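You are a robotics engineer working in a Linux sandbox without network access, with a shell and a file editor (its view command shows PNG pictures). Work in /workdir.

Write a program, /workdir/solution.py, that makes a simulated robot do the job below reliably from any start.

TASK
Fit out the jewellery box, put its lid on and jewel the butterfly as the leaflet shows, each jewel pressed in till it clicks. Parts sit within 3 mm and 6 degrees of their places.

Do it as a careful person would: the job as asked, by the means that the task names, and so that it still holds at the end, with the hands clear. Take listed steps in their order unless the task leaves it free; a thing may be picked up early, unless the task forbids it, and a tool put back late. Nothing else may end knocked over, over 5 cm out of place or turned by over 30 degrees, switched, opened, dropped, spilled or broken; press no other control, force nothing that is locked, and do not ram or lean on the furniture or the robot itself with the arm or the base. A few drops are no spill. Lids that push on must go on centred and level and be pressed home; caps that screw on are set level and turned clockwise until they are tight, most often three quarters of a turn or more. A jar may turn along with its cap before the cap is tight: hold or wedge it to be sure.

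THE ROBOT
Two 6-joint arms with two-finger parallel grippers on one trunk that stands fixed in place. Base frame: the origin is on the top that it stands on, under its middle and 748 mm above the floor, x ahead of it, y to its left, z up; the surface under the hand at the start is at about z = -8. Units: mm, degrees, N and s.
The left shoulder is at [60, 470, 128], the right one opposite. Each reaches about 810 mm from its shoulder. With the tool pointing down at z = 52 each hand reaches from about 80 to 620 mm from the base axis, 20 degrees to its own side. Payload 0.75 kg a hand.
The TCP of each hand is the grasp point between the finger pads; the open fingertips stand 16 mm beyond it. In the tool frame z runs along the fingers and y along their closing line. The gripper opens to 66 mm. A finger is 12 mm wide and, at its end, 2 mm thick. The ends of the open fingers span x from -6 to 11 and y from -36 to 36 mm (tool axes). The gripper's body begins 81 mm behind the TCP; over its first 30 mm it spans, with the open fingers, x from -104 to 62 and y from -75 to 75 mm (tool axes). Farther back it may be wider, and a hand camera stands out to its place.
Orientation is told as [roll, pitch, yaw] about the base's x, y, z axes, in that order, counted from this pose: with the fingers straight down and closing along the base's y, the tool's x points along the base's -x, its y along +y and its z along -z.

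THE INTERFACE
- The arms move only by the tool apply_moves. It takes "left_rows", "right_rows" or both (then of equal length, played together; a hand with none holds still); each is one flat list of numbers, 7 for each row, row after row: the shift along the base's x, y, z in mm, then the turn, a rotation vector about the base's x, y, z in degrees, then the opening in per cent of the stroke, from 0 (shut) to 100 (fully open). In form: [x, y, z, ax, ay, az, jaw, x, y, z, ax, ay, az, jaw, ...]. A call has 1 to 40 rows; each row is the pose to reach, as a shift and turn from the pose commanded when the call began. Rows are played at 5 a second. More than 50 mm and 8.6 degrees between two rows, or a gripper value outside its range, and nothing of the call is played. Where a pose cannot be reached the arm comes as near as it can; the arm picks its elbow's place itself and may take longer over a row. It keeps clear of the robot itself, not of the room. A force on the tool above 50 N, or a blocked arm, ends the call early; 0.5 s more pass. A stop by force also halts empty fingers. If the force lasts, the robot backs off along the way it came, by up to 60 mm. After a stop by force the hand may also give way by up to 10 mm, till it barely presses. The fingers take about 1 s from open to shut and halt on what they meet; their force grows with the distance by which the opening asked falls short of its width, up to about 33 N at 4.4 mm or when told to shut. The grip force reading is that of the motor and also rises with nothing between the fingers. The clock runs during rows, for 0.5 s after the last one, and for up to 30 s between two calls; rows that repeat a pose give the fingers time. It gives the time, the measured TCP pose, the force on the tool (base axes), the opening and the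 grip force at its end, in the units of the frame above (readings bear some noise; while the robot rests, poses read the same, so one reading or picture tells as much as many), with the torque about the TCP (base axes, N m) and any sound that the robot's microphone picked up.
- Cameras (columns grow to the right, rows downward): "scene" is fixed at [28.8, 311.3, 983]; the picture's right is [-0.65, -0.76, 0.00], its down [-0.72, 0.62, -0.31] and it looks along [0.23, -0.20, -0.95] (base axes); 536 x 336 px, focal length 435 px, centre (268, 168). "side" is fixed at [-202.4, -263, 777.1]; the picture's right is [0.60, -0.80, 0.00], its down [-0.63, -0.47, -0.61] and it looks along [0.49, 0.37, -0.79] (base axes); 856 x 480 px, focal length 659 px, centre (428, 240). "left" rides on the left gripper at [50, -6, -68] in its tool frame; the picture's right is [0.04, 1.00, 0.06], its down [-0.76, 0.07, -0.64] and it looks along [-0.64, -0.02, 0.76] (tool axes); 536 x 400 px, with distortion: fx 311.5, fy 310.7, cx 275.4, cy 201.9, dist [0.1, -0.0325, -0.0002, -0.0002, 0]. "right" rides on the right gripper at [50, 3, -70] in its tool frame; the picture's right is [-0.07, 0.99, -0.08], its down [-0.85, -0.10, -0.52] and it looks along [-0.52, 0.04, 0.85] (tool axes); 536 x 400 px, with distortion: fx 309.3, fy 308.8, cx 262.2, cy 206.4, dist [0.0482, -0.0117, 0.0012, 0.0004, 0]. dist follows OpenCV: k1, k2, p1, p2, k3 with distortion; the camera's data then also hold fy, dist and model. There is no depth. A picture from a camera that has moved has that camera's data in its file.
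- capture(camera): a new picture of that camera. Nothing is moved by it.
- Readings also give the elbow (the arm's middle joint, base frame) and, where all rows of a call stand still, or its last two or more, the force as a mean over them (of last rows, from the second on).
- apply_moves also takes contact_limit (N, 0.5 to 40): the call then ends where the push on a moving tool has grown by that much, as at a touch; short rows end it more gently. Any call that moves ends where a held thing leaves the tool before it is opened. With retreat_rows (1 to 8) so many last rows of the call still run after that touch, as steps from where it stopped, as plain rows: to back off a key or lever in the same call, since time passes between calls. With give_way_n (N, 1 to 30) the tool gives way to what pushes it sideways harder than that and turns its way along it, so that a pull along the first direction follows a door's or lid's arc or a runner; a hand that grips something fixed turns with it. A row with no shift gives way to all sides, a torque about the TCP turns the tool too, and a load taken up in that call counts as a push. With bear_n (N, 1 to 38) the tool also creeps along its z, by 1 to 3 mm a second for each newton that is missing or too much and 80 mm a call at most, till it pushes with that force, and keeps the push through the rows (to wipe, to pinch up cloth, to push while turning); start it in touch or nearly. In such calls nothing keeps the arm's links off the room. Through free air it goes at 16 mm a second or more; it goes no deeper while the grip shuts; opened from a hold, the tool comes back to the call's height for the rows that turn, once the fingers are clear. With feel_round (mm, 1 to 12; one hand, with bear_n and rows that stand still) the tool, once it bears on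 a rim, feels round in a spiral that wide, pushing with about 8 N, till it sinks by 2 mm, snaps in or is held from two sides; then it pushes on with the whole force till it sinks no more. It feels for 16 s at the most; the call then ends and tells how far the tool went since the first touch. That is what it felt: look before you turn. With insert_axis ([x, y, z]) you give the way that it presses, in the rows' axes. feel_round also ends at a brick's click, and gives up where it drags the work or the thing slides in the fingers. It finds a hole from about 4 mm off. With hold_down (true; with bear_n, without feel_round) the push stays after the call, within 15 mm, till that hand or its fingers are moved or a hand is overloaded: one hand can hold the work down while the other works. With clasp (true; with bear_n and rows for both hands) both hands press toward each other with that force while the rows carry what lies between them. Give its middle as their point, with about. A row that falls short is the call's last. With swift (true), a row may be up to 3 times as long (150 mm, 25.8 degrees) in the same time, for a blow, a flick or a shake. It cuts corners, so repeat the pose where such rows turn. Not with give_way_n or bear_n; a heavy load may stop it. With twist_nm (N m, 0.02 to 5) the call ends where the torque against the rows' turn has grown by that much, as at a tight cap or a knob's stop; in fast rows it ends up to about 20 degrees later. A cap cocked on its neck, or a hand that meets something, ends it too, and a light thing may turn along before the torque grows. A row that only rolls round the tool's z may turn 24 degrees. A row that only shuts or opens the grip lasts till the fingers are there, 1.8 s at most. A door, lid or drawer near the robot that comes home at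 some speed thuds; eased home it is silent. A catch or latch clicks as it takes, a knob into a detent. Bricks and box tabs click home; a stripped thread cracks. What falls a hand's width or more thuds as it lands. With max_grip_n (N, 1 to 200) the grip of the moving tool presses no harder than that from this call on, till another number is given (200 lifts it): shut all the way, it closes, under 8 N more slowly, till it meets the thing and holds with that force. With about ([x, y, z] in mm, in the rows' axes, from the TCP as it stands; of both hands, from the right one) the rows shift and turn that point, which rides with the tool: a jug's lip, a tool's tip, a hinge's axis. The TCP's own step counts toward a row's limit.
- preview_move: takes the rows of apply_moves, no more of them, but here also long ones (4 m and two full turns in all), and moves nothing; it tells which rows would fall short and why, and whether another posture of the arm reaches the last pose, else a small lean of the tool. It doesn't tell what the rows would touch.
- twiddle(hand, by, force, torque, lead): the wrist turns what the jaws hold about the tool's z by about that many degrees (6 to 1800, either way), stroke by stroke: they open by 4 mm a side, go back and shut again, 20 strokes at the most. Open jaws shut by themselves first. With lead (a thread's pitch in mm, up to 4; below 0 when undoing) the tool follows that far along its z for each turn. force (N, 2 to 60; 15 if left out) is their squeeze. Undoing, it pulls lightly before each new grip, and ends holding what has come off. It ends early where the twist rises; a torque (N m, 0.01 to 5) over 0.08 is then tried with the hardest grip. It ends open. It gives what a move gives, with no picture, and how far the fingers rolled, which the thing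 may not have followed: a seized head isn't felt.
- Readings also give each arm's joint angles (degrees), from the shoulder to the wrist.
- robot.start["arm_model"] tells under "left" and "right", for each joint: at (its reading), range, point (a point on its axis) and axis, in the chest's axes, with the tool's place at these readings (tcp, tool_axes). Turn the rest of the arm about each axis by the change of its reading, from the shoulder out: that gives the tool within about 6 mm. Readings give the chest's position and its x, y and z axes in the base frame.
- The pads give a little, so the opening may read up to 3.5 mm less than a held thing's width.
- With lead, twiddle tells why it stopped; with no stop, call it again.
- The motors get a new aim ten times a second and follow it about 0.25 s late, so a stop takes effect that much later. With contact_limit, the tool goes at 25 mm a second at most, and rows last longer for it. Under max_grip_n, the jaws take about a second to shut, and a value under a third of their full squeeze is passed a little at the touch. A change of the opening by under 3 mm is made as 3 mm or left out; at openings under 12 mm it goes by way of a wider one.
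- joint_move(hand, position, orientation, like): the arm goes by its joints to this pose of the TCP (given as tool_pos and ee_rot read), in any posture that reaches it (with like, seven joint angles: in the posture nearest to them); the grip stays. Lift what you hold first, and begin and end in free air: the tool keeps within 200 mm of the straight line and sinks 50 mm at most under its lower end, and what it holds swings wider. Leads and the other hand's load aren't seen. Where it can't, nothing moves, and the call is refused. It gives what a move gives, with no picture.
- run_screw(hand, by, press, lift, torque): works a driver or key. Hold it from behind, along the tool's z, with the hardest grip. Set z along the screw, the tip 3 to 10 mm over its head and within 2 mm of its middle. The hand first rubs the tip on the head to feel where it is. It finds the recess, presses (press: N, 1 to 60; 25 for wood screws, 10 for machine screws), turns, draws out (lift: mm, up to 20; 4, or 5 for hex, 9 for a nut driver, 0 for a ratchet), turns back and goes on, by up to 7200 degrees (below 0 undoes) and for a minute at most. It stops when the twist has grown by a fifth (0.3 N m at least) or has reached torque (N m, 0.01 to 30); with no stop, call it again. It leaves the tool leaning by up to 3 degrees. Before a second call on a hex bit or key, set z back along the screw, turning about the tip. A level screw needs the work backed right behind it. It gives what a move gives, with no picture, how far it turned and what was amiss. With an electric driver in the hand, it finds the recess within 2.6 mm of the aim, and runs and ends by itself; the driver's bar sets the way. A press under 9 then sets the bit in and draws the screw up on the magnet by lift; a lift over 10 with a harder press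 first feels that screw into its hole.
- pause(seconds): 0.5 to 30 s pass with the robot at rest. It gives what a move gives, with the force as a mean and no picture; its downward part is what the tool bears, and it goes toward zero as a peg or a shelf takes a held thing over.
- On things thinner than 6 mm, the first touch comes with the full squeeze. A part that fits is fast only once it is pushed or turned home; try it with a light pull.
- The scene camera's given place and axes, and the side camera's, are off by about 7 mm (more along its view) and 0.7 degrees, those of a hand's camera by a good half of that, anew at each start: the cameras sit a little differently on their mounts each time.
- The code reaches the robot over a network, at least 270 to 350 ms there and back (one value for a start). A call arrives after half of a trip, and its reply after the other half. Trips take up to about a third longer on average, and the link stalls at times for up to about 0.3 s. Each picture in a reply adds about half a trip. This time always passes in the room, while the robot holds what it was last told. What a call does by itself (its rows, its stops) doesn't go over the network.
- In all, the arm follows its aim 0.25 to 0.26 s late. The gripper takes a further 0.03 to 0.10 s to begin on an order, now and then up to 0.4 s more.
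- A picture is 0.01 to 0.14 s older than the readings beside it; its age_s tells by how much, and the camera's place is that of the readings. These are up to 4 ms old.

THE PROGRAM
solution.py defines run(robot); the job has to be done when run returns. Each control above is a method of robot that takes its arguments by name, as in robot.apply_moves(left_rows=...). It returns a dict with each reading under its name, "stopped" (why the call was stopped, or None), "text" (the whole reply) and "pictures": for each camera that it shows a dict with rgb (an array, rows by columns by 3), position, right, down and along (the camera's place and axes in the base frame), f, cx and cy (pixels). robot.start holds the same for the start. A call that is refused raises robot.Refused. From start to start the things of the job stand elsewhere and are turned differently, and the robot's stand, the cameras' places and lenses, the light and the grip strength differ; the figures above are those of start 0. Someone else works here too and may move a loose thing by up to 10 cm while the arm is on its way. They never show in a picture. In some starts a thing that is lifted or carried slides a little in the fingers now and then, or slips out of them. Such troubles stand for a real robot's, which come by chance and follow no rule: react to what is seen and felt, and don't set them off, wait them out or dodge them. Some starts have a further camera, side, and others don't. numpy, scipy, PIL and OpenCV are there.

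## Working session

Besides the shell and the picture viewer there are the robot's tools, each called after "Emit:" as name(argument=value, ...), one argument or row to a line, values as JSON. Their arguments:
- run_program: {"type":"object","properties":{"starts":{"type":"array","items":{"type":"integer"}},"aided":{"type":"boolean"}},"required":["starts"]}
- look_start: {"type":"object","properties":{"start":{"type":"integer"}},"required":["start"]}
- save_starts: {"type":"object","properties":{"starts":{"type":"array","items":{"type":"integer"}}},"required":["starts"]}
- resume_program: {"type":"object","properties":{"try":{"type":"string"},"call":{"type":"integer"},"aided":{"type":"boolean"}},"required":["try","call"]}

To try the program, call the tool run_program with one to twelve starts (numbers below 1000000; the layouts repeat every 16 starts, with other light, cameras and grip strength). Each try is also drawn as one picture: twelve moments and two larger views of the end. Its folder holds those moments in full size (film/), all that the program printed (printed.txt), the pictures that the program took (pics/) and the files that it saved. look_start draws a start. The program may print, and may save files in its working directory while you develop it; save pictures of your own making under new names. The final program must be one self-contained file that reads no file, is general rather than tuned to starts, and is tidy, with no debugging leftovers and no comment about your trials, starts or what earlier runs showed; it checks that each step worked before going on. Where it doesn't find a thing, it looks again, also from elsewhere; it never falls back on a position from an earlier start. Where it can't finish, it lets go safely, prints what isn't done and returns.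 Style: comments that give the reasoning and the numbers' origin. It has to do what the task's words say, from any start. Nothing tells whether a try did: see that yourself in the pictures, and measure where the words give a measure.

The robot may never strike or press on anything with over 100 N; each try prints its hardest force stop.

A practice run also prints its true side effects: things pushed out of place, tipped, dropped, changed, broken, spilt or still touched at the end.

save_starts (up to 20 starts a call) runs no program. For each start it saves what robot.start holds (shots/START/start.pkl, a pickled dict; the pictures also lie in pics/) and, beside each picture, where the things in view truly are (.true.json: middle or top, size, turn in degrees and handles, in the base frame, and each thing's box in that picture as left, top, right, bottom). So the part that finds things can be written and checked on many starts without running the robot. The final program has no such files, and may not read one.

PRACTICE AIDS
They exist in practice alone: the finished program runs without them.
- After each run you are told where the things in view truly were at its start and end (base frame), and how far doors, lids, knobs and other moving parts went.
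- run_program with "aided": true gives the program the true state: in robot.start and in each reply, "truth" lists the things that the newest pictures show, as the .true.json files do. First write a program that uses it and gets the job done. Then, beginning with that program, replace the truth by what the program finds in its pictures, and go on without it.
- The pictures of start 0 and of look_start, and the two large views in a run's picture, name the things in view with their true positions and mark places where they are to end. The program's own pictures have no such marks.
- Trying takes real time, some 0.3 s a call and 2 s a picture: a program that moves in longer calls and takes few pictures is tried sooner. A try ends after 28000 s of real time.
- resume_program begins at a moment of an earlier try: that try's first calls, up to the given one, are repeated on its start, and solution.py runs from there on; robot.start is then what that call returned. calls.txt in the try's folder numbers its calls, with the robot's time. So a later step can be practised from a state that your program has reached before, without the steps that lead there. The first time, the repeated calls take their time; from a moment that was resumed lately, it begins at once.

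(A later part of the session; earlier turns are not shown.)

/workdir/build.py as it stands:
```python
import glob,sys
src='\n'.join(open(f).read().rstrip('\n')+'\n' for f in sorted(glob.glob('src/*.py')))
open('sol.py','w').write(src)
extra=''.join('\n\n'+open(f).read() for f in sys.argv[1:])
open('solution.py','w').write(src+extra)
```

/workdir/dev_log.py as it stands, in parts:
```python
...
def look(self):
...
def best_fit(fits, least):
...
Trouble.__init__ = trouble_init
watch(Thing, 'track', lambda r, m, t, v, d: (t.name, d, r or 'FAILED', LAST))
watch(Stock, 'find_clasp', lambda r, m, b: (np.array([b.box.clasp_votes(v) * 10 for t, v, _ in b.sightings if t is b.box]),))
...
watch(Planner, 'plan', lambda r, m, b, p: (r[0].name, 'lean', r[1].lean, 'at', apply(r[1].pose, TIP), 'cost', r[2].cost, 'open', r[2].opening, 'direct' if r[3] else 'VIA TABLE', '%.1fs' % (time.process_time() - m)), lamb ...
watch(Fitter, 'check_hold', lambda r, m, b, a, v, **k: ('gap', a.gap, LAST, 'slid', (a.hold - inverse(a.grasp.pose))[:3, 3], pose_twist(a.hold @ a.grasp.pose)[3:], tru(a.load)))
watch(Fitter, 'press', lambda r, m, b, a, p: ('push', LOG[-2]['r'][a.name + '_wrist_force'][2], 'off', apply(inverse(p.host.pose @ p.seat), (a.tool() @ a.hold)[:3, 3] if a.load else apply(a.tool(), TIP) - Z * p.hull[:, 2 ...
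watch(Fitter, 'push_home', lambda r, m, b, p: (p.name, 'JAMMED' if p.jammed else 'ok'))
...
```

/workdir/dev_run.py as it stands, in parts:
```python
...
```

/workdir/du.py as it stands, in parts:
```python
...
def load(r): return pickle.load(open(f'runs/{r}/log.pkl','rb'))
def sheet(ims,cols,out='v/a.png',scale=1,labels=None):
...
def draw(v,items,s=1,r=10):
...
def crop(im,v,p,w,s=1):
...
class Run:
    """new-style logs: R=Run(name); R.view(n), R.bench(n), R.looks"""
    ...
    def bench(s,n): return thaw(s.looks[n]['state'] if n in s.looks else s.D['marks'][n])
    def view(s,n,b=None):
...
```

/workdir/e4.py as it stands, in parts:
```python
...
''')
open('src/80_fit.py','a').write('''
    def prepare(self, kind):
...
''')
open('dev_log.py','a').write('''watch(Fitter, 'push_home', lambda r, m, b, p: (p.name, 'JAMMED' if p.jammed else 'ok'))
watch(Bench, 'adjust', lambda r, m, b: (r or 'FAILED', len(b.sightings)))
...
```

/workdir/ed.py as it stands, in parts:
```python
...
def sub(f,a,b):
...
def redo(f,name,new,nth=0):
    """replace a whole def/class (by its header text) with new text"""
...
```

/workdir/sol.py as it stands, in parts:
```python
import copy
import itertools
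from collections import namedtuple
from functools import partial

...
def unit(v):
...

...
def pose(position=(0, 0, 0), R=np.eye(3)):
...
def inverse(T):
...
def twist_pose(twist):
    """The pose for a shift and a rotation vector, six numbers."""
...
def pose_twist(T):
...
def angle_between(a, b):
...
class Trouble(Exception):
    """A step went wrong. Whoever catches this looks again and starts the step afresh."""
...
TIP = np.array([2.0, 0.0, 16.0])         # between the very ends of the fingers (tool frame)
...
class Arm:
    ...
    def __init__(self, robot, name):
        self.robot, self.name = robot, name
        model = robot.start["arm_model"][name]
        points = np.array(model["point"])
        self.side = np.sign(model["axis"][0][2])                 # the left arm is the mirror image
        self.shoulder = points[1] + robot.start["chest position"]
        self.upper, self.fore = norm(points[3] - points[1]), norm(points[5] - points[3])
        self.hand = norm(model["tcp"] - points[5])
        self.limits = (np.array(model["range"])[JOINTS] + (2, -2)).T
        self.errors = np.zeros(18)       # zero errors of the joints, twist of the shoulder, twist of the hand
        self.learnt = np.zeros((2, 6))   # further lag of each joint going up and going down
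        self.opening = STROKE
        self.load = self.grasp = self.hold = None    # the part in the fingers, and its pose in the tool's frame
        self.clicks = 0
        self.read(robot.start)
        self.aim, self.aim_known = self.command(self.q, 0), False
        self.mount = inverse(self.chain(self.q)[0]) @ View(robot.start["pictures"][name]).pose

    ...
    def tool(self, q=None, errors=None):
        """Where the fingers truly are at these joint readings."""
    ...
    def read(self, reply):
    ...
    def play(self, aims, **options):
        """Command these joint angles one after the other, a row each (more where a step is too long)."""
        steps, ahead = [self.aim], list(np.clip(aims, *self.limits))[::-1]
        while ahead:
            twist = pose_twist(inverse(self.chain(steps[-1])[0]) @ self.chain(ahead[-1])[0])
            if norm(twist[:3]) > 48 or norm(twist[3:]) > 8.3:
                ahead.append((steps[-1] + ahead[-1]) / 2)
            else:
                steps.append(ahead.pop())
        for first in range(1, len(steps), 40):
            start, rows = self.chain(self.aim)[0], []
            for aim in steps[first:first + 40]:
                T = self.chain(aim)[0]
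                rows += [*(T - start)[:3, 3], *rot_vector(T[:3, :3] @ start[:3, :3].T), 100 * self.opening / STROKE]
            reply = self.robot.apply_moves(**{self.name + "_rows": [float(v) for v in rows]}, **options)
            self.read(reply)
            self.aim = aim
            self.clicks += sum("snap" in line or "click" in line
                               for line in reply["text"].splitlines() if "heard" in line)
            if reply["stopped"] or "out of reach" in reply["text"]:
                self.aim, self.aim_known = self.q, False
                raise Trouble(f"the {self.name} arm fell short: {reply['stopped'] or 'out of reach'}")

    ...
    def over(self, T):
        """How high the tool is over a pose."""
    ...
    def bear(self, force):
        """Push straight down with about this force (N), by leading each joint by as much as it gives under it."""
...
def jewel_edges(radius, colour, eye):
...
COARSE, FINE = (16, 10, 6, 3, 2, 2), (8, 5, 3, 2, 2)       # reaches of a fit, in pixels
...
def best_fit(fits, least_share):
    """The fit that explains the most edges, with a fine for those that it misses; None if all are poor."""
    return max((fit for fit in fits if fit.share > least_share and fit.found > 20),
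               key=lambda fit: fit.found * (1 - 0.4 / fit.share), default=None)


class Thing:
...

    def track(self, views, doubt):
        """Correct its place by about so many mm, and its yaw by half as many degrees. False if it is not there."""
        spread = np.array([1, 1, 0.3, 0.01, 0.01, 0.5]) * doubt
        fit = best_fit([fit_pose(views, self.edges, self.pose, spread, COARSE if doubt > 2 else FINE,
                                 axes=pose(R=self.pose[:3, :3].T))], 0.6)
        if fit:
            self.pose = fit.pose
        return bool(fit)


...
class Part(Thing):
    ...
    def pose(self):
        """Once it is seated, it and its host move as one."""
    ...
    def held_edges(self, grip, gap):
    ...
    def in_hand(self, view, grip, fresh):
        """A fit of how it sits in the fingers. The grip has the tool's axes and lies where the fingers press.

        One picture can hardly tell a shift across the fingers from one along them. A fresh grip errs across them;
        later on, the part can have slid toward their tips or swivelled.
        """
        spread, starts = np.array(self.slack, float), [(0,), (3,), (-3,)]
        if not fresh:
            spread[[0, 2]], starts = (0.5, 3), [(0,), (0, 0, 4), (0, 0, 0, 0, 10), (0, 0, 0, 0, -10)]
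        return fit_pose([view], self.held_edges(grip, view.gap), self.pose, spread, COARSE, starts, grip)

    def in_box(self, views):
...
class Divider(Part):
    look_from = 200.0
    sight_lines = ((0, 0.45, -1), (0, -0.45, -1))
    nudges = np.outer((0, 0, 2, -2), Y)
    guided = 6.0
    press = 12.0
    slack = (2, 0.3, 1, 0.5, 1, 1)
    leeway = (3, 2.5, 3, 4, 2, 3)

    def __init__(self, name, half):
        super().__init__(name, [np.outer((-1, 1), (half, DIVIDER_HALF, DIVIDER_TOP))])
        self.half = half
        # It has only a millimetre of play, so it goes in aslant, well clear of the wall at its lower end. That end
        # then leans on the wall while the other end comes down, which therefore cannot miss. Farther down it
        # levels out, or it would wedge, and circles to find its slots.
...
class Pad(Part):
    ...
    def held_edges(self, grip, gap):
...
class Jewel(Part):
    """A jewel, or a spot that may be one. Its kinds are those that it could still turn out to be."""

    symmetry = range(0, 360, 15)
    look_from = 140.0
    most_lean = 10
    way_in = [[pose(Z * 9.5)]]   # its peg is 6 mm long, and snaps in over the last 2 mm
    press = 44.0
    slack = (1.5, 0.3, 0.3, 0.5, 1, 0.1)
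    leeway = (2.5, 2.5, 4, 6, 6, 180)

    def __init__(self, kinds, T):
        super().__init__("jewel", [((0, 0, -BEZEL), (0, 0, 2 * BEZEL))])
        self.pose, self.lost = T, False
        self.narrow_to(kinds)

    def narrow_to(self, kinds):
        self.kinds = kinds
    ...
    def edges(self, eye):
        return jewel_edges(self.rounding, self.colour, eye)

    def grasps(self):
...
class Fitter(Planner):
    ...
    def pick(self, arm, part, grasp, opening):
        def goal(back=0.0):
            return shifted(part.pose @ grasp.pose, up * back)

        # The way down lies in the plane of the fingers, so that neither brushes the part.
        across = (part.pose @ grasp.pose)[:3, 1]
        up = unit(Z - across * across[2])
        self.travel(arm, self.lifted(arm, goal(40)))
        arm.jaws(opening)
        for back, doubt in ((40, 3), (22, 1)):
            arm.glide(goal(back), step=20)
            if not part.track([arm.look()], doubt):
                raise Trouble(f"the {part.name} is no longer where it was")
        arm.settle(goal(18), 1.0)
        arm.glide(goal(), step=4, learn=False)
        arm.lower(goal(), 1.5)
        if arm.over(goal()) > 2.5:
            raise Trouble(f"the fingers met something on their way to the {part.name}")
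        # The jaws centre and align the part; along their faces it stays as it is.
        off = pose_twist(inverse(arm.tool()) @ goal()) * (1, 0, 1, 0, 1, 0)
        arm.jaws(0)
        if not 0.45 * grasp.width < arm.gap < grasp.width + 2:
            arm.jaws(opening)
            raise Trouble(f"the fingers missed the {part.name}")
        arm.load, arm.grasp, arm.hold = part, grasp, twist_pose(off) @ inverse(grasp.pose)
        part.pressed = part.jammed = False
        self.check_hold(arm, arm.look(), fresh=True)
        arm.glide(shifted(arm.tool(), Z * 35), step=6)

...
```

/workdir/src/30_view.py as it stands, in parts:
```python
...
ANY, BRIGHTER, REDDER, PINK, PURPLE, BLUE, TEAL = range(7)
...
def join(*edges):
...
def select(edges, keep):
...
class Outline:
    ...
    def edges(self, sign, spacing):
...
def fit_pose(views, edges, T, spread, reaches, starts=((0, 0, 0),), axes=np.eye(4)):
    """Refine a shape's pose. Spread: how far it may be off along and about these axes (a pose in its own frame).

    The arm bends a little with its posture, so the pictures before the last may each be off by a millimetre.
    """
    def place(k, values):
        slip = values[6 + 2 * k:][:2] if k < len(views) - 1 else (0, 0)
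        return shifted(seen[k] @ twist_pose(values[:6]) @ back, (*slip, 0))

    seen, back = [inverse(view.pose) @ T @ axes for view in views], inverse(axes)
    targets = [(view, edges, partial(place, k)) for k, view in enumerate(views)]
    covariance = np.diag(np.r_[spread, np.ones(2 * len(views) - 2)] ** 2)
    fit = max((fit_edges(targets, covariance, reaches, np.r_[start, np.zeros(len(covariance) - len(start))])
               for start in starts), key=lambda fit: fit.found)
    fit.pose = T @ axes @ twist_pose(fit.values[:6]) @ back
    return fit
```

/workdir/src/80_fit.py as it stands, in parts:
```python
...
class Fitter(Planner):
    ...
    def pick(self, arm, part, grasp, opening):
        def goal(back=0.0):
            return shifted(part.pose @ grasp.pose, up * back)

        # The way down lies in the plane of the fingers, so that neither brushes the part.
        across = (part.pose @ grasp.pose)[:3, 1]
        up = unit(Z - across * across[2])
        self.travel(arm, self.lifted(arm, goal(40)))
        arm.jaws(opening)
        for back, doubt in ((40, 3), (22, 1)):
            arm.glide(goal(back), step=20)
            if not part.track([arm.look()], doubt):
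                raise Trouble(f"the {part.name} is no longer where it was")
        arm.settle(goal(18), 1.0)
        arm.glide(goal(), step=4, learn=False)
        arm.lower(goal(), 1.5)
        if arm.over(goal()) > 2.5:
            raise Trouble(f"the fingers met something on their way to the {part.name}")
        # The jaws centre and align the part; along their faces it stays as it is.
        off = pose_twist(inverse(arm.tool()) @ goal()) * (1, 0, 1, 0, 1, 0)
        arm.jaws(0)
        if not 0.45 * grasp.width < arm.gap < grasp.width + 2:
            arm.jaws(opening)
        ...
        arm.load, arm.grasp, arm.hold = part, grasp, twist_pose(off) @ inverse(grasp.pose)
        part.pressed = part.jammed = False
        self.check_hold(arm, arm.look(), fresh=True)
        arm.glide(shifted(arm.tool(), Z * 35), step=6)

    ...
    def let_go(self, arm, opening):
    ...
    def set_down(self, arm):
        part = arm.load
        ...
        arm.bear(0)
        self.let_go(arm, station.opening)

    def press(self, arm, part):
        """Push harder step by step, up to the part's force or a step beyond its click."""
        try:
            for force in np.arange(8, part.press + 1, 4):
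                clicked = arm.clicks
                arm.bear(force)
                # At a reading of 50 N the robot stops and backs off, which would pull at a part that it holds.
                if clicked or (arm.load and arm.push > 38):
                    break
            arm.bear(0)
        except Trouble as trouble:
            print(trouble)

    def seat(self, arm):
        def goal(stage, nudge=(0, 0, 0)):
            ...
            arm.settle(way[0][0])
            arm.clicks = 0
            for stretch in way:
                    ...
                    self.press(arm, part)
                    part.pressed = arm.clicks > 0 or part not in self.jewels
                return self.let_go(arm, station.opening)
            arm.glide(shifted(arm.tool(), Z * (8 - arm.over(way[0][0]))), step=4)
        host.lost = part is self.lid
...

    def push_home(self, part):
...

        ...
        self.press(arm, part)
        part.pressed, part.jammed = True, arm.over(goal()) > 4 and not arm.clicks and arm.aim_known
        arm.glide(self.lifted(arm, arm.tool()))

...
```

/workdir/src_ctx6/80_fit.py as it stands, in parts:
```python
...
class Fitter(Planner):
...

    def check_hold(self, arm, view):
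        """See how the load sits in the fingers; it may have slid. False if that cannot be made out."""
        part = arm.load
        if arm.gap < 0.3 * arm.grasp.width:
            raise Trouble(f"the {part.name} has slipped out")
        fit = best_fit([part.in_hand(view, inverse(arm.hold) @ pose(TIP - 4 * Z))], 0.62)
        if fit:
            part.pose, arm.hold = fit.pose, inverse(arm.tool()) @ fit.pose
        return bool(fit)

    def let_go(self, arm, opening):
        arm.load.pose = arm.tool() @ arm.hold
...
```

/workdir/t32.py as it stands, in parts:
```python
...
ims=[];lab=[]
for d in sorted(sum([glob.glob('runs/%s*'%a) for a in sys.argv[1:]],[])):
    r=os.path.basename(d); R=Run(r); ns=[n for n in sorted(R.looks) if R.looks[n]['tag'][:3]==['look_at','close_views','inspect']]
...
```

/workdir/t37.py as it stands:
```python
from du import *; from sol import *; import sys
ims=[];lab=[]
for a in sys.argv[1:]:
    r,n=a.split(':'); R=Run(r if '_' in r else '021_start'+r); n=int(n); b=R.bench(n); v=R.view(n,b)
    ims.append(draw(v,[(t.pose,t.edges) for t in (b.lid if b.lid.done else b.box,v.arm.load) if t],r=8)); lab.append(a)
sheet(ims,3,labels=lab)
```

```bash
cd /workdir && export OMP_NUM_THREADS=1; cat > t39.py <<'E'
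from du import *; from sol import *; import sys
ims=[];lab=[];RR={}
for a in sys.argv[1:]:
    r,n=a.split(':'); r=r if '_' in r else '021_start'+r
    if r not in RR: RR={r:Run(r)}
    R=RR[r]; n=int(n); b=R.bench(n); v=R.view(n,b); A=v.arm; T=A.tool()@inverse(A.grasp.pose)
    ims.append(crop(draw(v,[(T,A.load.edges)],3,12),v,T[:3,3]+Z*3,120,3)); lab.append(a)
sheet(ims,4,labels=lab)
E
python3 t39.py 34:816 34:819 34:821 62:889 62:892 62:894 58:626 58:630 58:632 60:502 60:505 60:659
```

```text
(no output)
```

View /workdir/v/a.png

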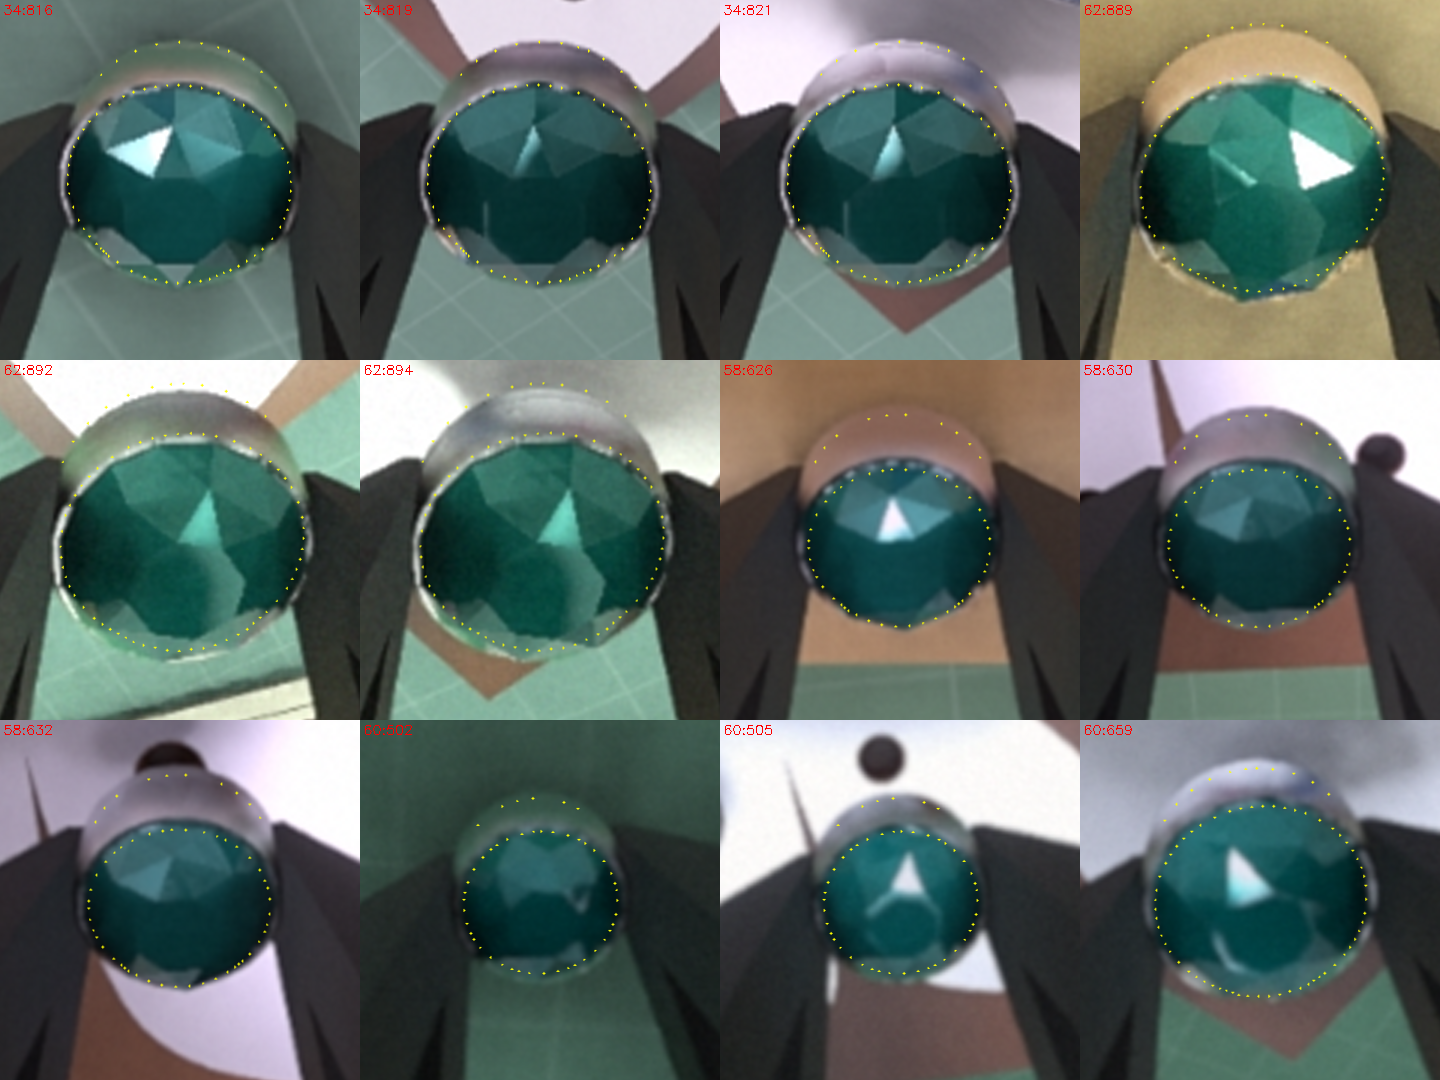

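```bash
cd /workdir && export OMP_NUM_THREADS=1; cat > t40.py <<'E'
# in-hand jewel fits: x offset with z fixed, per look, old vs near-side edges
from du import *; from sol import *; import sys,glob,os
np.set_printoptions(precision=1)
def near(p,cut):
    def f(eye):
        e=p.edges(eye); return select(e,(e[2]==ANY)|(e[0][:,:2]@unit(eye[:2])>-cut*p.rounding))
    return f
S={k:[] for k in range(3)}; SH={k:[] for k in range(3)}
for d in sorted(glob.glob('runs/%s*'%sys.argv[1])):
    r=os.path.basename(d); R=Run(r); seq=[]
    def flush():
        if len(seq)>=3:
            a=np.array(seq)[:3]
            for k in range(3): S[k].append(a[1:,k,0]-a[0,k,0]); SH[k]+=list(a[:,k,1:])
            if np.ptp(a[:,1,0])>0.6: print(r,n,a[:,0,0],a[:,1,0],a[:,1,1])
        seq.clear()
    for n in sorted(R.looks):
        tag=R.looks[n]['tag']
        if tag[0] not in ('pick','aim'): flush(); continue
        b=R.bench(n); v=R.view(n,b); A=v.arm; p=A.load
        if not isinstance(p,Jewel): flush(); continue
        if tag[0]=='pick': H=A.hold
        T=A.tool()@H; grip=inverse(H)@pose(TIP-4*Z)
        F=[fit_pose([v],e,T,(1.5,.3,.01,.01,.01,.01),FINE,[(0,),(1.5,),(-1.5,)],grip) for e in (p.edges,near(p,0.3),near(p,-0.1))]
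        seq.append([(f.values[0],f.share,f.found) for f in F])
np.set_printoptions(precision=2)
for k in range(3): print(k,np.percentile(np.abs(S[k]),[50,80,90,95,99],axis=0).T.ravel(),np.mean(S[k],0),np.percentile(SH[k],[1,5,50],axis=0).T.ravel())
E
python3 t40.py 021 | tail -40
```

```text
021_start55 793 [-0.1  0.9  0.7] [0.  0.9 0.8] [0.6 0.9 0.9]
021_start56 778 [0.4 1.  1. ] [0.4 1.1 1. ] [0.9 0.9 1. ]
0 [0.18 0.35 0.51 0.66 0.88 0.21 0.47 0.66 0.75 1.02] [0.1  0.04] [ 0.49  0.53  0.69 18.   19.9  29.  ]
1 [0.12 0.27 0.36 0.46 0.61 0.15 0.27 0.39 0.5  0.56] [0.06 0.07] [ 0.57  0.72  0.93 13.   15.   20.  ]
2 [0.12 0.27 0.35 0.46 0.61 0.15 0.26 0.38 0.5  0.56] [0.06 0.07] [ 0.57  0.72  0.93 13.   15.   20.  ]
```

```bash
cd /workdir && cat > /tmp/e6.py <<'E'
from ed import *
sub(30,'''    fit.pose = T @ axes @ twist_pose(fit.values[:6]) @ back
''','''    # Going by way of a twist keeps rounding errors from piling up over many fits.
    fit.pose = twist_pose(pose_twist(T @ axes @ twist_pose(fit.values[:6]) @ back))
''')
sub(45,'fit.found > 20','fit.found > 10')
sub(45,'''        return jewel_edges(self.rounding, self.colour, eye)
''','''        """Seen aslant from above, the far facets mirror what is behind them, so their edge is left out."""
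        edges = points, _, signs = jewel_edges(self.rounding, self.colour, eye)
        far = (signs != ANY) & (points[:, :2] @ unit(eye[:2]) < -0.3 * self.rounding)
        return select(edges, ~far) if 27 < angle_between(eye, Z) < 50 else edges
''')
sub(45,'''        spread, starts = np.array(self.slack, float), [(0,), (3,), (-3,)]
        if not fresh:
            spread[[0, 2]], starts = (0.5, 3), [(0,), (0, 0, 4), (0, 0, 0, 0, 10), (0, 0, 0, 0, -10)]
        return fit_pose([view], self.held_edges(grip, view.gap), self.pose, spread, COARSE, starts, grip)
''','''        spread, shifts = np.array(self.slack, float), (2 * X, -2 * X)
        if not fresh:
            spread[[0, 2]], shifts = (0.25 * spread[0], 3), (4 * Z, -4 * Z)
        starts = [0 * X, *shifts, *np.outer((2.5, -2.5), spread * np.eye(6)[4])]
        return fit_pose([view], self.held_edges(grip, view.gap), self.pose, spread, COARSE, starts, grip)
''')
sub(45,'slack = (1.5, 0.3, 0.3, 0.5, 1, 0.1)','slack = (1.2, 0.3, 0.3, 0.3, 0.5, 0.1)')
sub(45,'slack = (2, 0.3, 1, 0.5, 1, 1)','slack = (2, 0.3, 1, 0.5, 1.5, 1)')
sub(45,'leeway = (2.5, 2.5, 4, 6, 6, 180)','leeway = (4, 4, 5, 8, 8, 180)            # its click tells the rest')
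sub(20,'''        self.clicks = 0
        self.read(robot.start)''','''        self.hold_seen = self.clicked = False
        self.read(robot.start)''')
sub(20,'''            self.clicks += sum("snap" in line or "click" in line
                               for line in reply["text"].splitlines() if "heard" in line)
''','''            for sound in re.findall("snap|click|pop", "".join(re.findall("heard.*", reply["text"]))):
                self.clicked = sound != "pop"
''')
sub(10,'import itertools\n','import itertools\nimport re\n')
redo(80,'check_hold','''
    def check_hold(self, arm, view):
        """See how the load sits in the fingers; it may have slid. False if that cannot be made out."""
        part, grip = arm.load, inverse(arm.hold) @ pose(TIP - 4 * Z)
        if arm.gap < 0.3 * arm.grasp.width:
            raise Trouble(f"the {part.name} has slipped out")
        fit = best_fit([part.in_hand(view, grip, not arm.hold_seen)], 0.85 * part.least_share)
        if fit:
            part.pose, arm.hold, arm.hold_seen = fit.pose, inverse(arm.tool()) @ fit.pose, True
        return bool(fit)
''')
sub(80,'''        part.pressed = part.jammed = False
        self.check_hold(arm, arm.look(), fresh=True)
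''','''        part.pressed = part.jammed = arm.hold_seen = False
        self.check_hold(arm, arm.look())
''')
redo(80,'press','''
    def press(self, arm, part):
        """Push harder step by step, up to the part's force or a step beyond its click."""
        try:
            for force in np.arange(8, part.press + 1, 4):
                clicked = arm.clicked
                arm.bear(force)
                # At a reading of 50 N the robot stops and backs off, which would pull at a part that it holds.
                if clicked or (arm.load and arm.push > 38):
                    break
            arm.bear(4)          # with no push left at all, the arm might pull
        except Trouble as trouble:
            print(trouble)
''')
s=open('src/80_fit.py').read().replace('arm.clicks = 0','arm.clicked = False'); open('src/80_fit.py','w').write(s)
sub(80,'''                    part.pressed = arm.clicks > 0 or part not in self.jewels
                return self.let_go(arm, station.opening)
''','''                self.let_go(arm, station.opening)
                part.pressed = arm.clicked if part in self.jewels else not part.drop
                return
''')
sub(80,'''        part.pressed, part.jammed = True, arm.over(goal()) > 4 and not arm.clicks and arm.aim_known
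''','''        part.pressed = arm.clicked if part in self.jewels else arm.over(goal()) < 4
        part.jammed = not part.pressed
''')
sub('dev_log.py',"'clicks', a.clicks","'clicks', int(a.clicked)")
sub('dev_log.py',"'slid', (a.hold - inverse(a.grasp.pose))[:3, 3]","'' if r else 'UNSEEN', 'slid', (a.hold - inverse(a.grasp.pose))[:3, 3]")
E
python3 /tmp/e6.py; grep -n clicks src/*; python3 build.py dev_log.py dev_run.py; for k in "long div" "short div" "purple ri" "butterfly"; do echo $k; cat runs/021*/notes.txt | grep check_hold | grep "TRUE $k" | awk '{print $6}' | sort | head -14 | tr '\n' ' '; echo; done; for k in "long divider" "short divider" "ring pad" "lid" "box" "jewel"; do echo track $k; cat runs/021*/notes.txt | grep "track $k" | grep -o ' [01]\.[0-9][0-9]/[0-9]*' | sort | head -20 | tr -d '\n'; echo; done
```

```text
long div
0.43/29 0.61/41 0.63/44 0.76/52 0.76/53 0.79/48 0.82/58 0.82/58 0.83/58 0.84/57 0.85/41 0.85/53 0.87/58 0.87/59 
short div
0.54/20 0.65/24 0.78/39 0.80/41 0.81/30 0.81/30 0.81/34 0.81/42 0.82/41 0.83/38 0.84/42 0.85/44 0.86/43 0.86/44 
purple ri
0.56/76 0.60/79 0.60/82 0.61/78 0.61/82 0.62/80 0.62/85 0.63/85 0.64/84 0.64/86 0.67/91 0.68/93 0.69/92 0.69/93 
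butterfly
0.78/124 0.79/112 0.80/109 0.80/110 0.80/110 0.80/113 0.80/113 0.80/126 0.80/127 0.82/105 0.82/119 0.82/120 0.82/120 0.82/130 
track long divider
 0.83/70 0.85/61 0.88/76 0.89/64 0.91/78 0.92/77 0.93/78 0.93/78 0.93/78 0.93/78 0.93/78 0.94/79 0.95/80 0.95/84 0.97/78 0.98/86 0.99/81 0.99/86 0.99/89 0.99/95
track short divider
 0.87/59 0.87/59 0.88/60 0.91/62 0.91/62 0.93/63 0.96/65 0.97/66 0.97/66 0.98/61 0.99/67 0.99/67 0.99/67 1.00/53 1.00/60 1.00/60 1.00/62 1.00/68 1.00/68 1.00/68
track ring pad
 0.71/110 0.71/110 0.71/110 0.72/112 0.74/114 0.75/117 0.76/115 0.76/120 0.77/97 0.78/103 0.78/113 0.78/118 0.78/118 0.78/121 0.78/122 0.79/107 0.79/121 0.80/125 0.80/126 0.81/127
track lid
 0.16/9 0.19/38 0.33/10 0.41/64 0.45/34 0.46/27 0.51/23 0.52/97 0.53/154 0.56/27 0.58/87 0.59/47 0.62/132 0.62/30 0.65/81 0.68/32 0.73/117 0.76/143 0.76/53 0.80/59
track box
 0.69/106 0.80/101 0.80/110 0.80/135 0.82/129 0.84/127 0.84/128 0.84/535 0.85/113 0.85/119 0.85/350 0.86/132 0.87/136 0.87/190 0.87/321 0.87/339 0.87/453 0.87/517 0.88/115 0.88/169
track jewel
 0.53/30 0.62/41 0.65/15 0.66/59 0.68/28 0.69/56 0.70/54 0.70/56 0.70/62 0.71/15 0.72/18 0.72/31 0.72/46 0.72/70 0.73/19 0.73/45 0.73/53 0.74/20 0.74/43 0.74/43
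```

```bash
cd /workdir && cat > /tmp/e7.py <<'E'
from ed import *
sub(45,'def track(self, views, doubt):','def track(self, views, doubt, least_share=0.6):')
sub(45,'axes=pose(R=self.pose[:3, :3].T))], 0.6)','axes=pose(R=self.pose[:3, :3].T))], least_share)')
sub(80,'part.track([arm.look()], doubt)','part.track([arm.look()], doubt, 0.5)')
sub('dev_log.py',"lambda r, m, t, v, d: (t.name","lambda r, m, t, v, d, *_: (t.name")
E
python3 /tmp/e7.py; python3 build.py dev_log.py dev_run.py; grep -E "check_hold gap [0-9.]* 0\.[456].*div" runs/021*/notes.txt | cut -c1-210; export OMP_NUM_THREADS=1; python3 t37.py $(grep -E "check_hold gap [0-9.]* 0\.[456].*div" runs/021*/notes.txt | sed -E 's/.*start([0-9]+).notes.txt:([0-9]+) .*/\1:\2/')
```

```text
runs/021_start38/notes.txt:139 366s check_hold gap 2.90 0.63/44 [-0.2 -0.   1.6 -0.   0.3 -0.1] slid [ 0.5 -0.1  1.3] [-0.   1.2 -0.3] TRUE long divi [305 172 109] y151 t4
runs/021_start59/notes.txt:141 375s check_hold gap 2.70 0.43/29 [-0.  -0.   0.  -0.  -0.2 -0.1] slid [ 1.4 -0.1 -0.9] [ 0.   1.5 -0.6] TRUE long divi [354 192 118] y-16 t4
runs/021_start59/notes.txt:143 378s check_hold gap 2.70 0.61/41 [-0.   0.   0.   0.  -0.3 -0.2] slid [ 1.4 -0.1 -0.9] [ 0.   1.2 -0.9] TRUE long divi [354 192  80] y-16 t4
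runs/021_start62/notes.txt:177 451s check_hold gap 2.90 0.54/20 [ 0.  -0.  -0.2 -0.  -0.  -0. ] slid [0.8 0.  1.2] [-0.   0.4 -0.2] TRUE short div [280 211 115] y-175 t4
runs/021_start62/notes.txt:220 552s check_hold gap 2.90 0.65/24 [-0.   0.   0.   0.   0.1 -0.1] slid [-0.3  0.1  0.7] [-0.   0.1 -0.2] TRUE short div [275 267 116] y-174 t4
```

View /workdir/v/a.png

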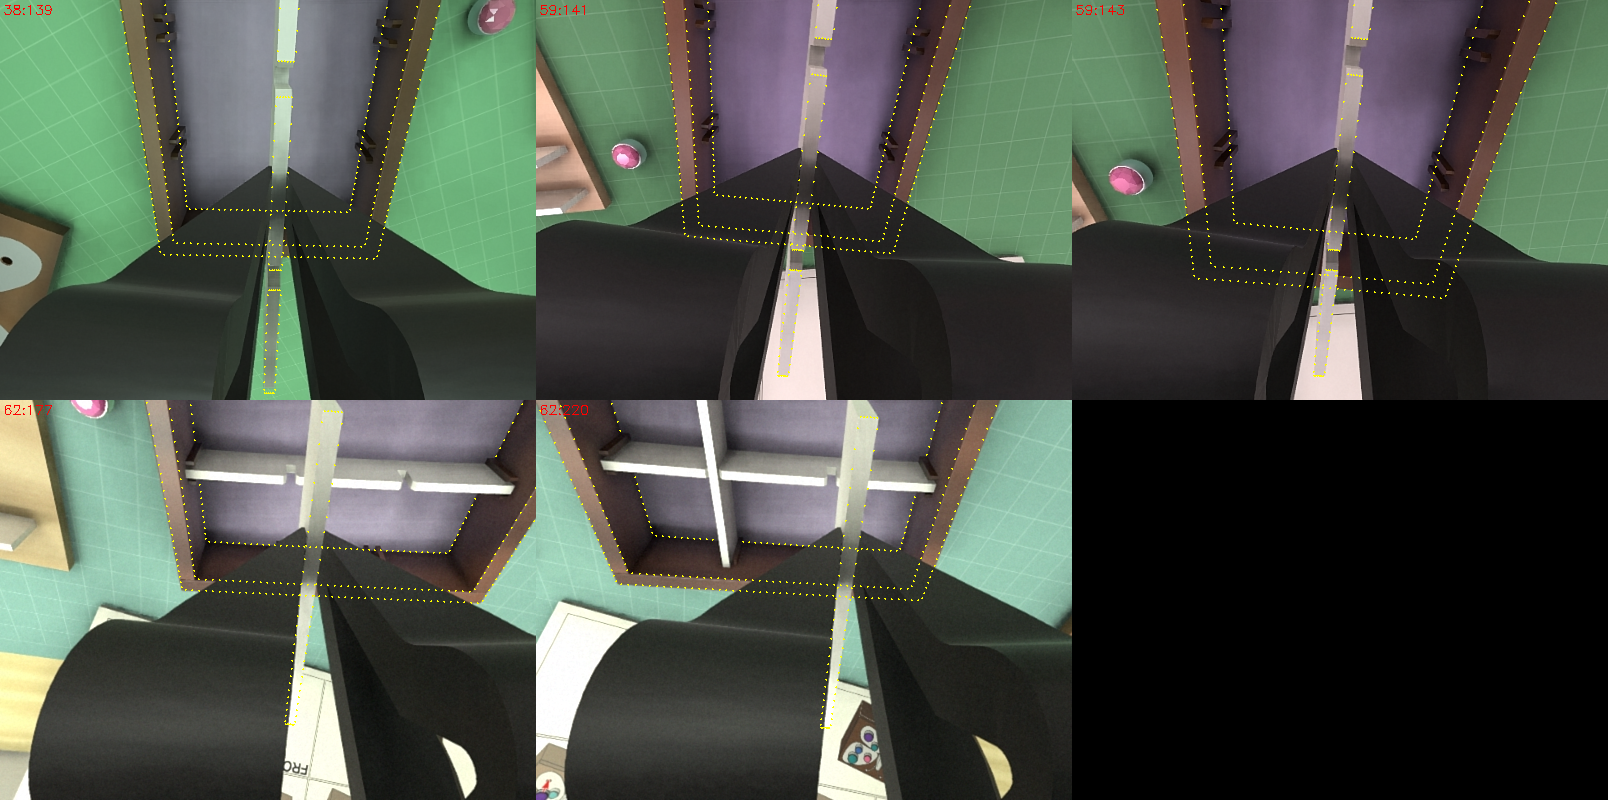

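```bash
cd /workdir && ls && wc -l src/* && cat src/80_fit.py
```

```text
an1.py
an2.py
base0.py
box0.py
build.py
cal0.py
cal1.py
cal2.py
cal3.py
cal4.py
dev_log.py
dev_run.py
du.py
e1.py
e2.py
e3.py
e4.py
ed.py
fing0.py
fr0.py
fr1.py
jw.pkl
jw0.pkl
jw1.pkl
kin0.py
lid0.py
lidtex.npy
mkres.py
mont.py
mounts.pkl
pics
recal.py
res.py
runs
shots
sol.py
solution.py
src
src_ctx3
src_ctx4
src_ctx5
src_ctx6
st1.py
st2.py
st3.py
st4.py
start0
t1.py
t10.py
t11.py
t12.py
t13.py
t14.py
t15.py
t2.py
t20.py
t21.py
t22.py
t23.py
t24.py
t25.py
t26.py
t27.py
t28.py
t29.py
t3.py
t30.py
t31.py
t32.py
t33.py
t34.py
t35.py
t36.py
t37.py
t38.py
t39.py
t4.py
t40.py
t5.py
t6.py
t7.py
t8.py
t9.py
t_scan.py
traj.py
truth.py
upto.py
v
wing0.py
x1.py
x2.py
x3.py
x4.py
x5.py
x6.py
x_cal.py
x_help.py
  116 src/10_geometry.py
  260 src/20_arm.py
  326 src/30_view.py
  136 src/40_shapes.py
  354 src/45_things.py
  238 src/50_bench.py
  167 src/60_stock.py
   81 src/70_plan.py
  244 src/80_fit.py
 1922 total

# ---------------------------------------------------------------------------------------------
# The job.
# ---------------------------------------------------------------------------------------------

class Fitter(Planner):
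    """Picks the parts up, carries them and seats them."""

    def pick(self, arm, part, grasp, opening):
        def goal(back=0.0):
            return shifted(part.pose @ grasp.pose, up * back)

        # The way down lies in the plane of the fingers, so that neither brushes the part.
        across = (part.pose @ grasp.pose)[:3, 1]
        up = unit(Z - across * across[2])
        self.travel(arm, self.lifted(arm, goal(40)))
        arm.jaws(opening)
        for back, doubt in ((40, 3), (22, 1)):
            arm.glide(goal(back), step=20)
            if not part.track([arm.look()], doubt, 0.5):
                raise Trouble(f"the {part.name} is no longer where it was")
        arm.settle(goal(18), 1.0)
        arm.glide(goal(), step=4, learn=False)
        arm.lower(goal(), 1.5)
        if arm.over(goal()) > 2.5:
            raise Trouble(f"the fingers met something on their way to the {part.name}")
        # The jaws centre and align the part; along their faces it stays as it is.
        off = pose_twist(inverse(arm.tool()) @ goal()) * (1, 0, 1, 0, 1, 0)
        arm.jaws(0)
        if not 0.45 * grasp.width < arm.gap < grasp.width + 2:
            arm.jaws(opening)
            raise Trouble(f"the fingers missed the {part.name}")
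        arm.load, arm.grasp, arm.hold = part, grasp, twist_pose(off) @ inverse(grasp.pose)
        part.pressed = part.jammed = arm.hold_seen = False
        self.check_hold(arm, arm.look())
        arm.glide(shifted(arm.tool(), Z * 35), step=6)

    def check_hold(self, arm, view):
        """See how the load sits in the fingers; it may have slid. False if that cannot be made out."""
        part, grip = arm.load, inverse(arm.hold) @ pose(TIP - 4 * Z)
        if arm.gap < 0.3 * arm.grasp.width:
            raise Trouble(f"the {part.name} has slipped out")
        fit = best_fit([part.in_hand(view, grip, not arm.hold_seen)], 0.85 * part.least_share)
        if fit:
            part.pose, arm.hold, arm.hold_seen = fit.pose, inverse(arm.tool()) @ fit.pose, True
        return bool(fit)

    def let_go(self, arm, opening):
        arm.load.pose = arm.tool() @ arm.hold
        arm.load = None
        arm.jaws(opening)
        arm.glide(self.lifted(arm, arm.tool()))

    def set_down(self, arm):
        part = arm.load
        station = self.at_table(arm, part, arm.grasp, self.free_spot(arm, part))
        if station.pose is None:
            raise Trouble(f"there is no room to set the {part.name} down")
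        self.travel(arm, shifted(station.pose @ inverse(arm.hold), Z * 25))
        self.check_hold(arm, arm.look())
        T = station.pose @ inverse(arm.hold)
        arm.glide(shifted(T, Z * 6), step=6)
        arm.lower(T, min(self.table + 2 - apply(T, TIP)[2], -4))
        if part in self.dividers:
            arm.bear(10)             # in case it has swivelled in the fingers, this stands it on its whole edge
        arm.bear(0)
        self.let_go(arm, station.opening)

    def press(self, arm, part):
        """Push harder step by step, up to the part's force or a step beyond its click."""
        try:
            for force in np.arange(8, part.press + 1, 4):
                clicked = arm.clicked
                arm.bear(force)
                # At a reading of 50 N the robot stops and backs off, which would pull at a part that it holds.
                if clicked or (arm.load and arm.push > 38):
                    break
            arm.bear(4)          # with no push left at all, the arm might pull
        except Trouble as trouble:
            print(trouble)

    def seat(self, arm):
        def goal(stage, nudge=(0, 0, 0)):
            return host.pose @ seat @ shifted(stage, nudge) @ inverse(arm.hold)

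        def aim(height, doubt):
            self.travel(arm, goal(part.way_in[0][0], Z * height))
            view = arm.look()
            known = self.check_hold(arm, view)
            # The lid fills the picture, so it goes by the last sight of the box and by touch.
            if part is not self.lid and not host.track([view.without([part])], doubt) and doubt > 1:
                host.lost = True
                raise Trouble(f"the {host.name} is no longer where it was")
            return known

        part, host = arm.load, arm.load.host
        station = self.at_seat(arm, part, arm.grasp, part.symmetry)
        if station.pose is None:
            raise Trouble(f"the seat of the {part.name} is out of reach")
        seat = inverse(host.pose) @ shifted(station.pose, -Z * part.drop)
        for tries, nudge in enumerate(part.nudges):
            if not any([aim(45, 3), aim(6, 1)]) and tries:
                raise Trouble(f"the {part.name} has shifted in the fingers")
            way = [[goal(stage, nudge) for stage in stretch] for stretch in part.way_in]
            end = shifted(way[-1][-1], Z * (part.drop - part.way_in[-1][-1][2, 3]))
            arm.glide(way[0][0], step=3)
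            arm.settle(way[0][0])
            arm.clicked = False
            for stretch in way:
                arm.glide(*stretch, step=1.7, learn=False)
                if arm.over(stretch[-1]) > 6:
                    break
            else:
                arm.lower(end, 1 if part.drop else -5)
            if -4.5 < arm.over(end) < part.guided:
                if not part.drop:
                    self.press(arm, part)
                self.let_go(arm, station.opening)
                part.pressed = arm.clicked if part in self.jewels else not part.drop
                return
            arm.glide(shifted(arm.tool(), Z * (8 - arm.over(way[0][0]))), step=4)
        host.lost = part is self.lid
        raise Trouble(f"the {part.name} does not go in")

    def push_home(self, part):
        """Press on top of a part in its seat with the tips of the shut fingers, and feel whether it is down."""
        def goal(height=0.0):
            return shifted(host.pose @ place, Z * (height - part.drop))

        host, arm, top = part.host, self.nearer_arm(part.pose[:3, 3]), Grasp(Z * part.hull[:, 2].max(), 90, 0, -5)
        station = self.at_seat(arm, part, top, range(0, 360, 30))
        if station.pose is None:
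            raise Trouble(f"the {part.name} is out of reach")
        place = inverse(host.pose) @ station.pose @ top.pose
        self.travel(arm, self.lifted(arm, goal()))
        arm.jaws(0)
        arm.glide(goal(45), step=20)
        if not host.track([arm.look().without([part])], 3):
            raise Trouble(f"the {host.name} is no longer where it was")
        arm.glide(goal(9), step=8)
        arm.settle(goal(9), 1.0)
        arm.clicked = False
        arm.lower(goal())
        self.press(arm, part)
        part.pressed = arm.clicked if part in self.jewels else arm.over(goal()) < 4
        part.jammed = not part.pressed
        arm.glide(self.lifted(arm, arm.tool()))

    def carry(self, part):
        """Take a part to its seat, or else to a place on the table from which that can be done."""
        arm, grasp, start, direct = self.plan(part)
        part.pose = start.pose
        self.pick(arm, part, grasp, start.opening)
        if not direct:
            return self.set_down(arm)
        try:
            self.seat(arm)
        except Trouble as trouble:
            if part is self.lid or not part.host.lost:
                raise
            print(f"{trouble}; looking again")
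            self.locate(part.host, arm)
            self.seat(arm)

    def recover(self):
        """After a mishap: get the hand empty and clear."""
        arm = self.working
        if arm.load and arm.gap < 0.3 * arm.grasp.width:
            arm.load.pose = arm.tool() @ arm.hold
            arm.load.lost, arm.load = True, None
        self.travel(arm, self.lifted(arm, arm.tool()))
        if arm.load:
            self.set_down(arm)

    def fit(self, kind, host, seat):
        """Bring a part of this kind to its seat. True once it is seen there, pressed home."""
        troubles = 0
        for _ in range(14):
            try:
                if troubles:
                    self.recover()
                if host.lost:
                    self.locate(host, self.nearer_arm(host.pose[:3, 3]))
                part = self.fetch(kind, host, seat)
                if host.lost:
                    continue
                if part.jammed or (np.abs(part.off_seat()) > part.leeway).any():
                    self.carry(part)
                elif not part.pressed:
                    self.push_home(part)
                else:
                    host.guests.append(part)
                    return True
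            except (Trouble, self.robot.Refused) as trouble:
                print(f"{trouble}; looking again")
                troubles += 1
                if troubles > 5:
                    break
        return False

    def steps(self):
        """(kind, host, seat) in the leaflet's order. The pad goes in the middle cell on the clasp's side."""
        standing = FLOOR + DIVIDER_TOP
        steps = [("long divider", self.box, pose(Z * standing))]
        steps += [("short divider", self.box, pose((x, 0, standing), rot_z(90))) for x in (SLOT_X, -SLOT_X)]
        steps += [("ring pad", self.box, pose((0, -(INNER_Y + DIVIDER_HALF) / 2, FLOOR + PAD_HALVES[2]))),
                  ("lid", self.box, pose(Z * LID_ON_BOX))]
        return steps + [(kind, self.lid, pose(hole + Z * BEZEL))
                        for kind, pair in zip(JEWELS, LID_HOLES.reshape(-1, 2, 3)) for hole in pair]

    def prepare(self, kind):
        """Look at what the step for this kind of part goes by."""
        if self.box.pose is None:
            self.calibrate()
            self.find_clasp()
        if kind in self.lid.kinds:
            self.box.lost = True
        if not self.jewels or (self.lid.done and not self.lid.guests):
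            self.take_stock()

    def withdraw(self):
        """Get the hands empty and out of the way."""
        for _ in range(3):
            try:
                if self.working:
                    self.recover()
                return self.park()
            except (Trouble, self.robot.Refused) as trouble:
                print(trouble)


def run(robot):
    fitter = Fitter(robot)
    steps = fitter.steps()
    try:
        while steps:
            fitter.prepare(steps[0][0])
            if not fitter.fit(*steps[0]):
                break
            steps.pop(0)
    except (Trouble, robot.Refused) as trouble:
        print(trouble)
    fitter.withdraw()
    print("Not fitted: " + ", ".join(kind for kind, _, _ in steps) if steps else "All parts are fitted.")
```

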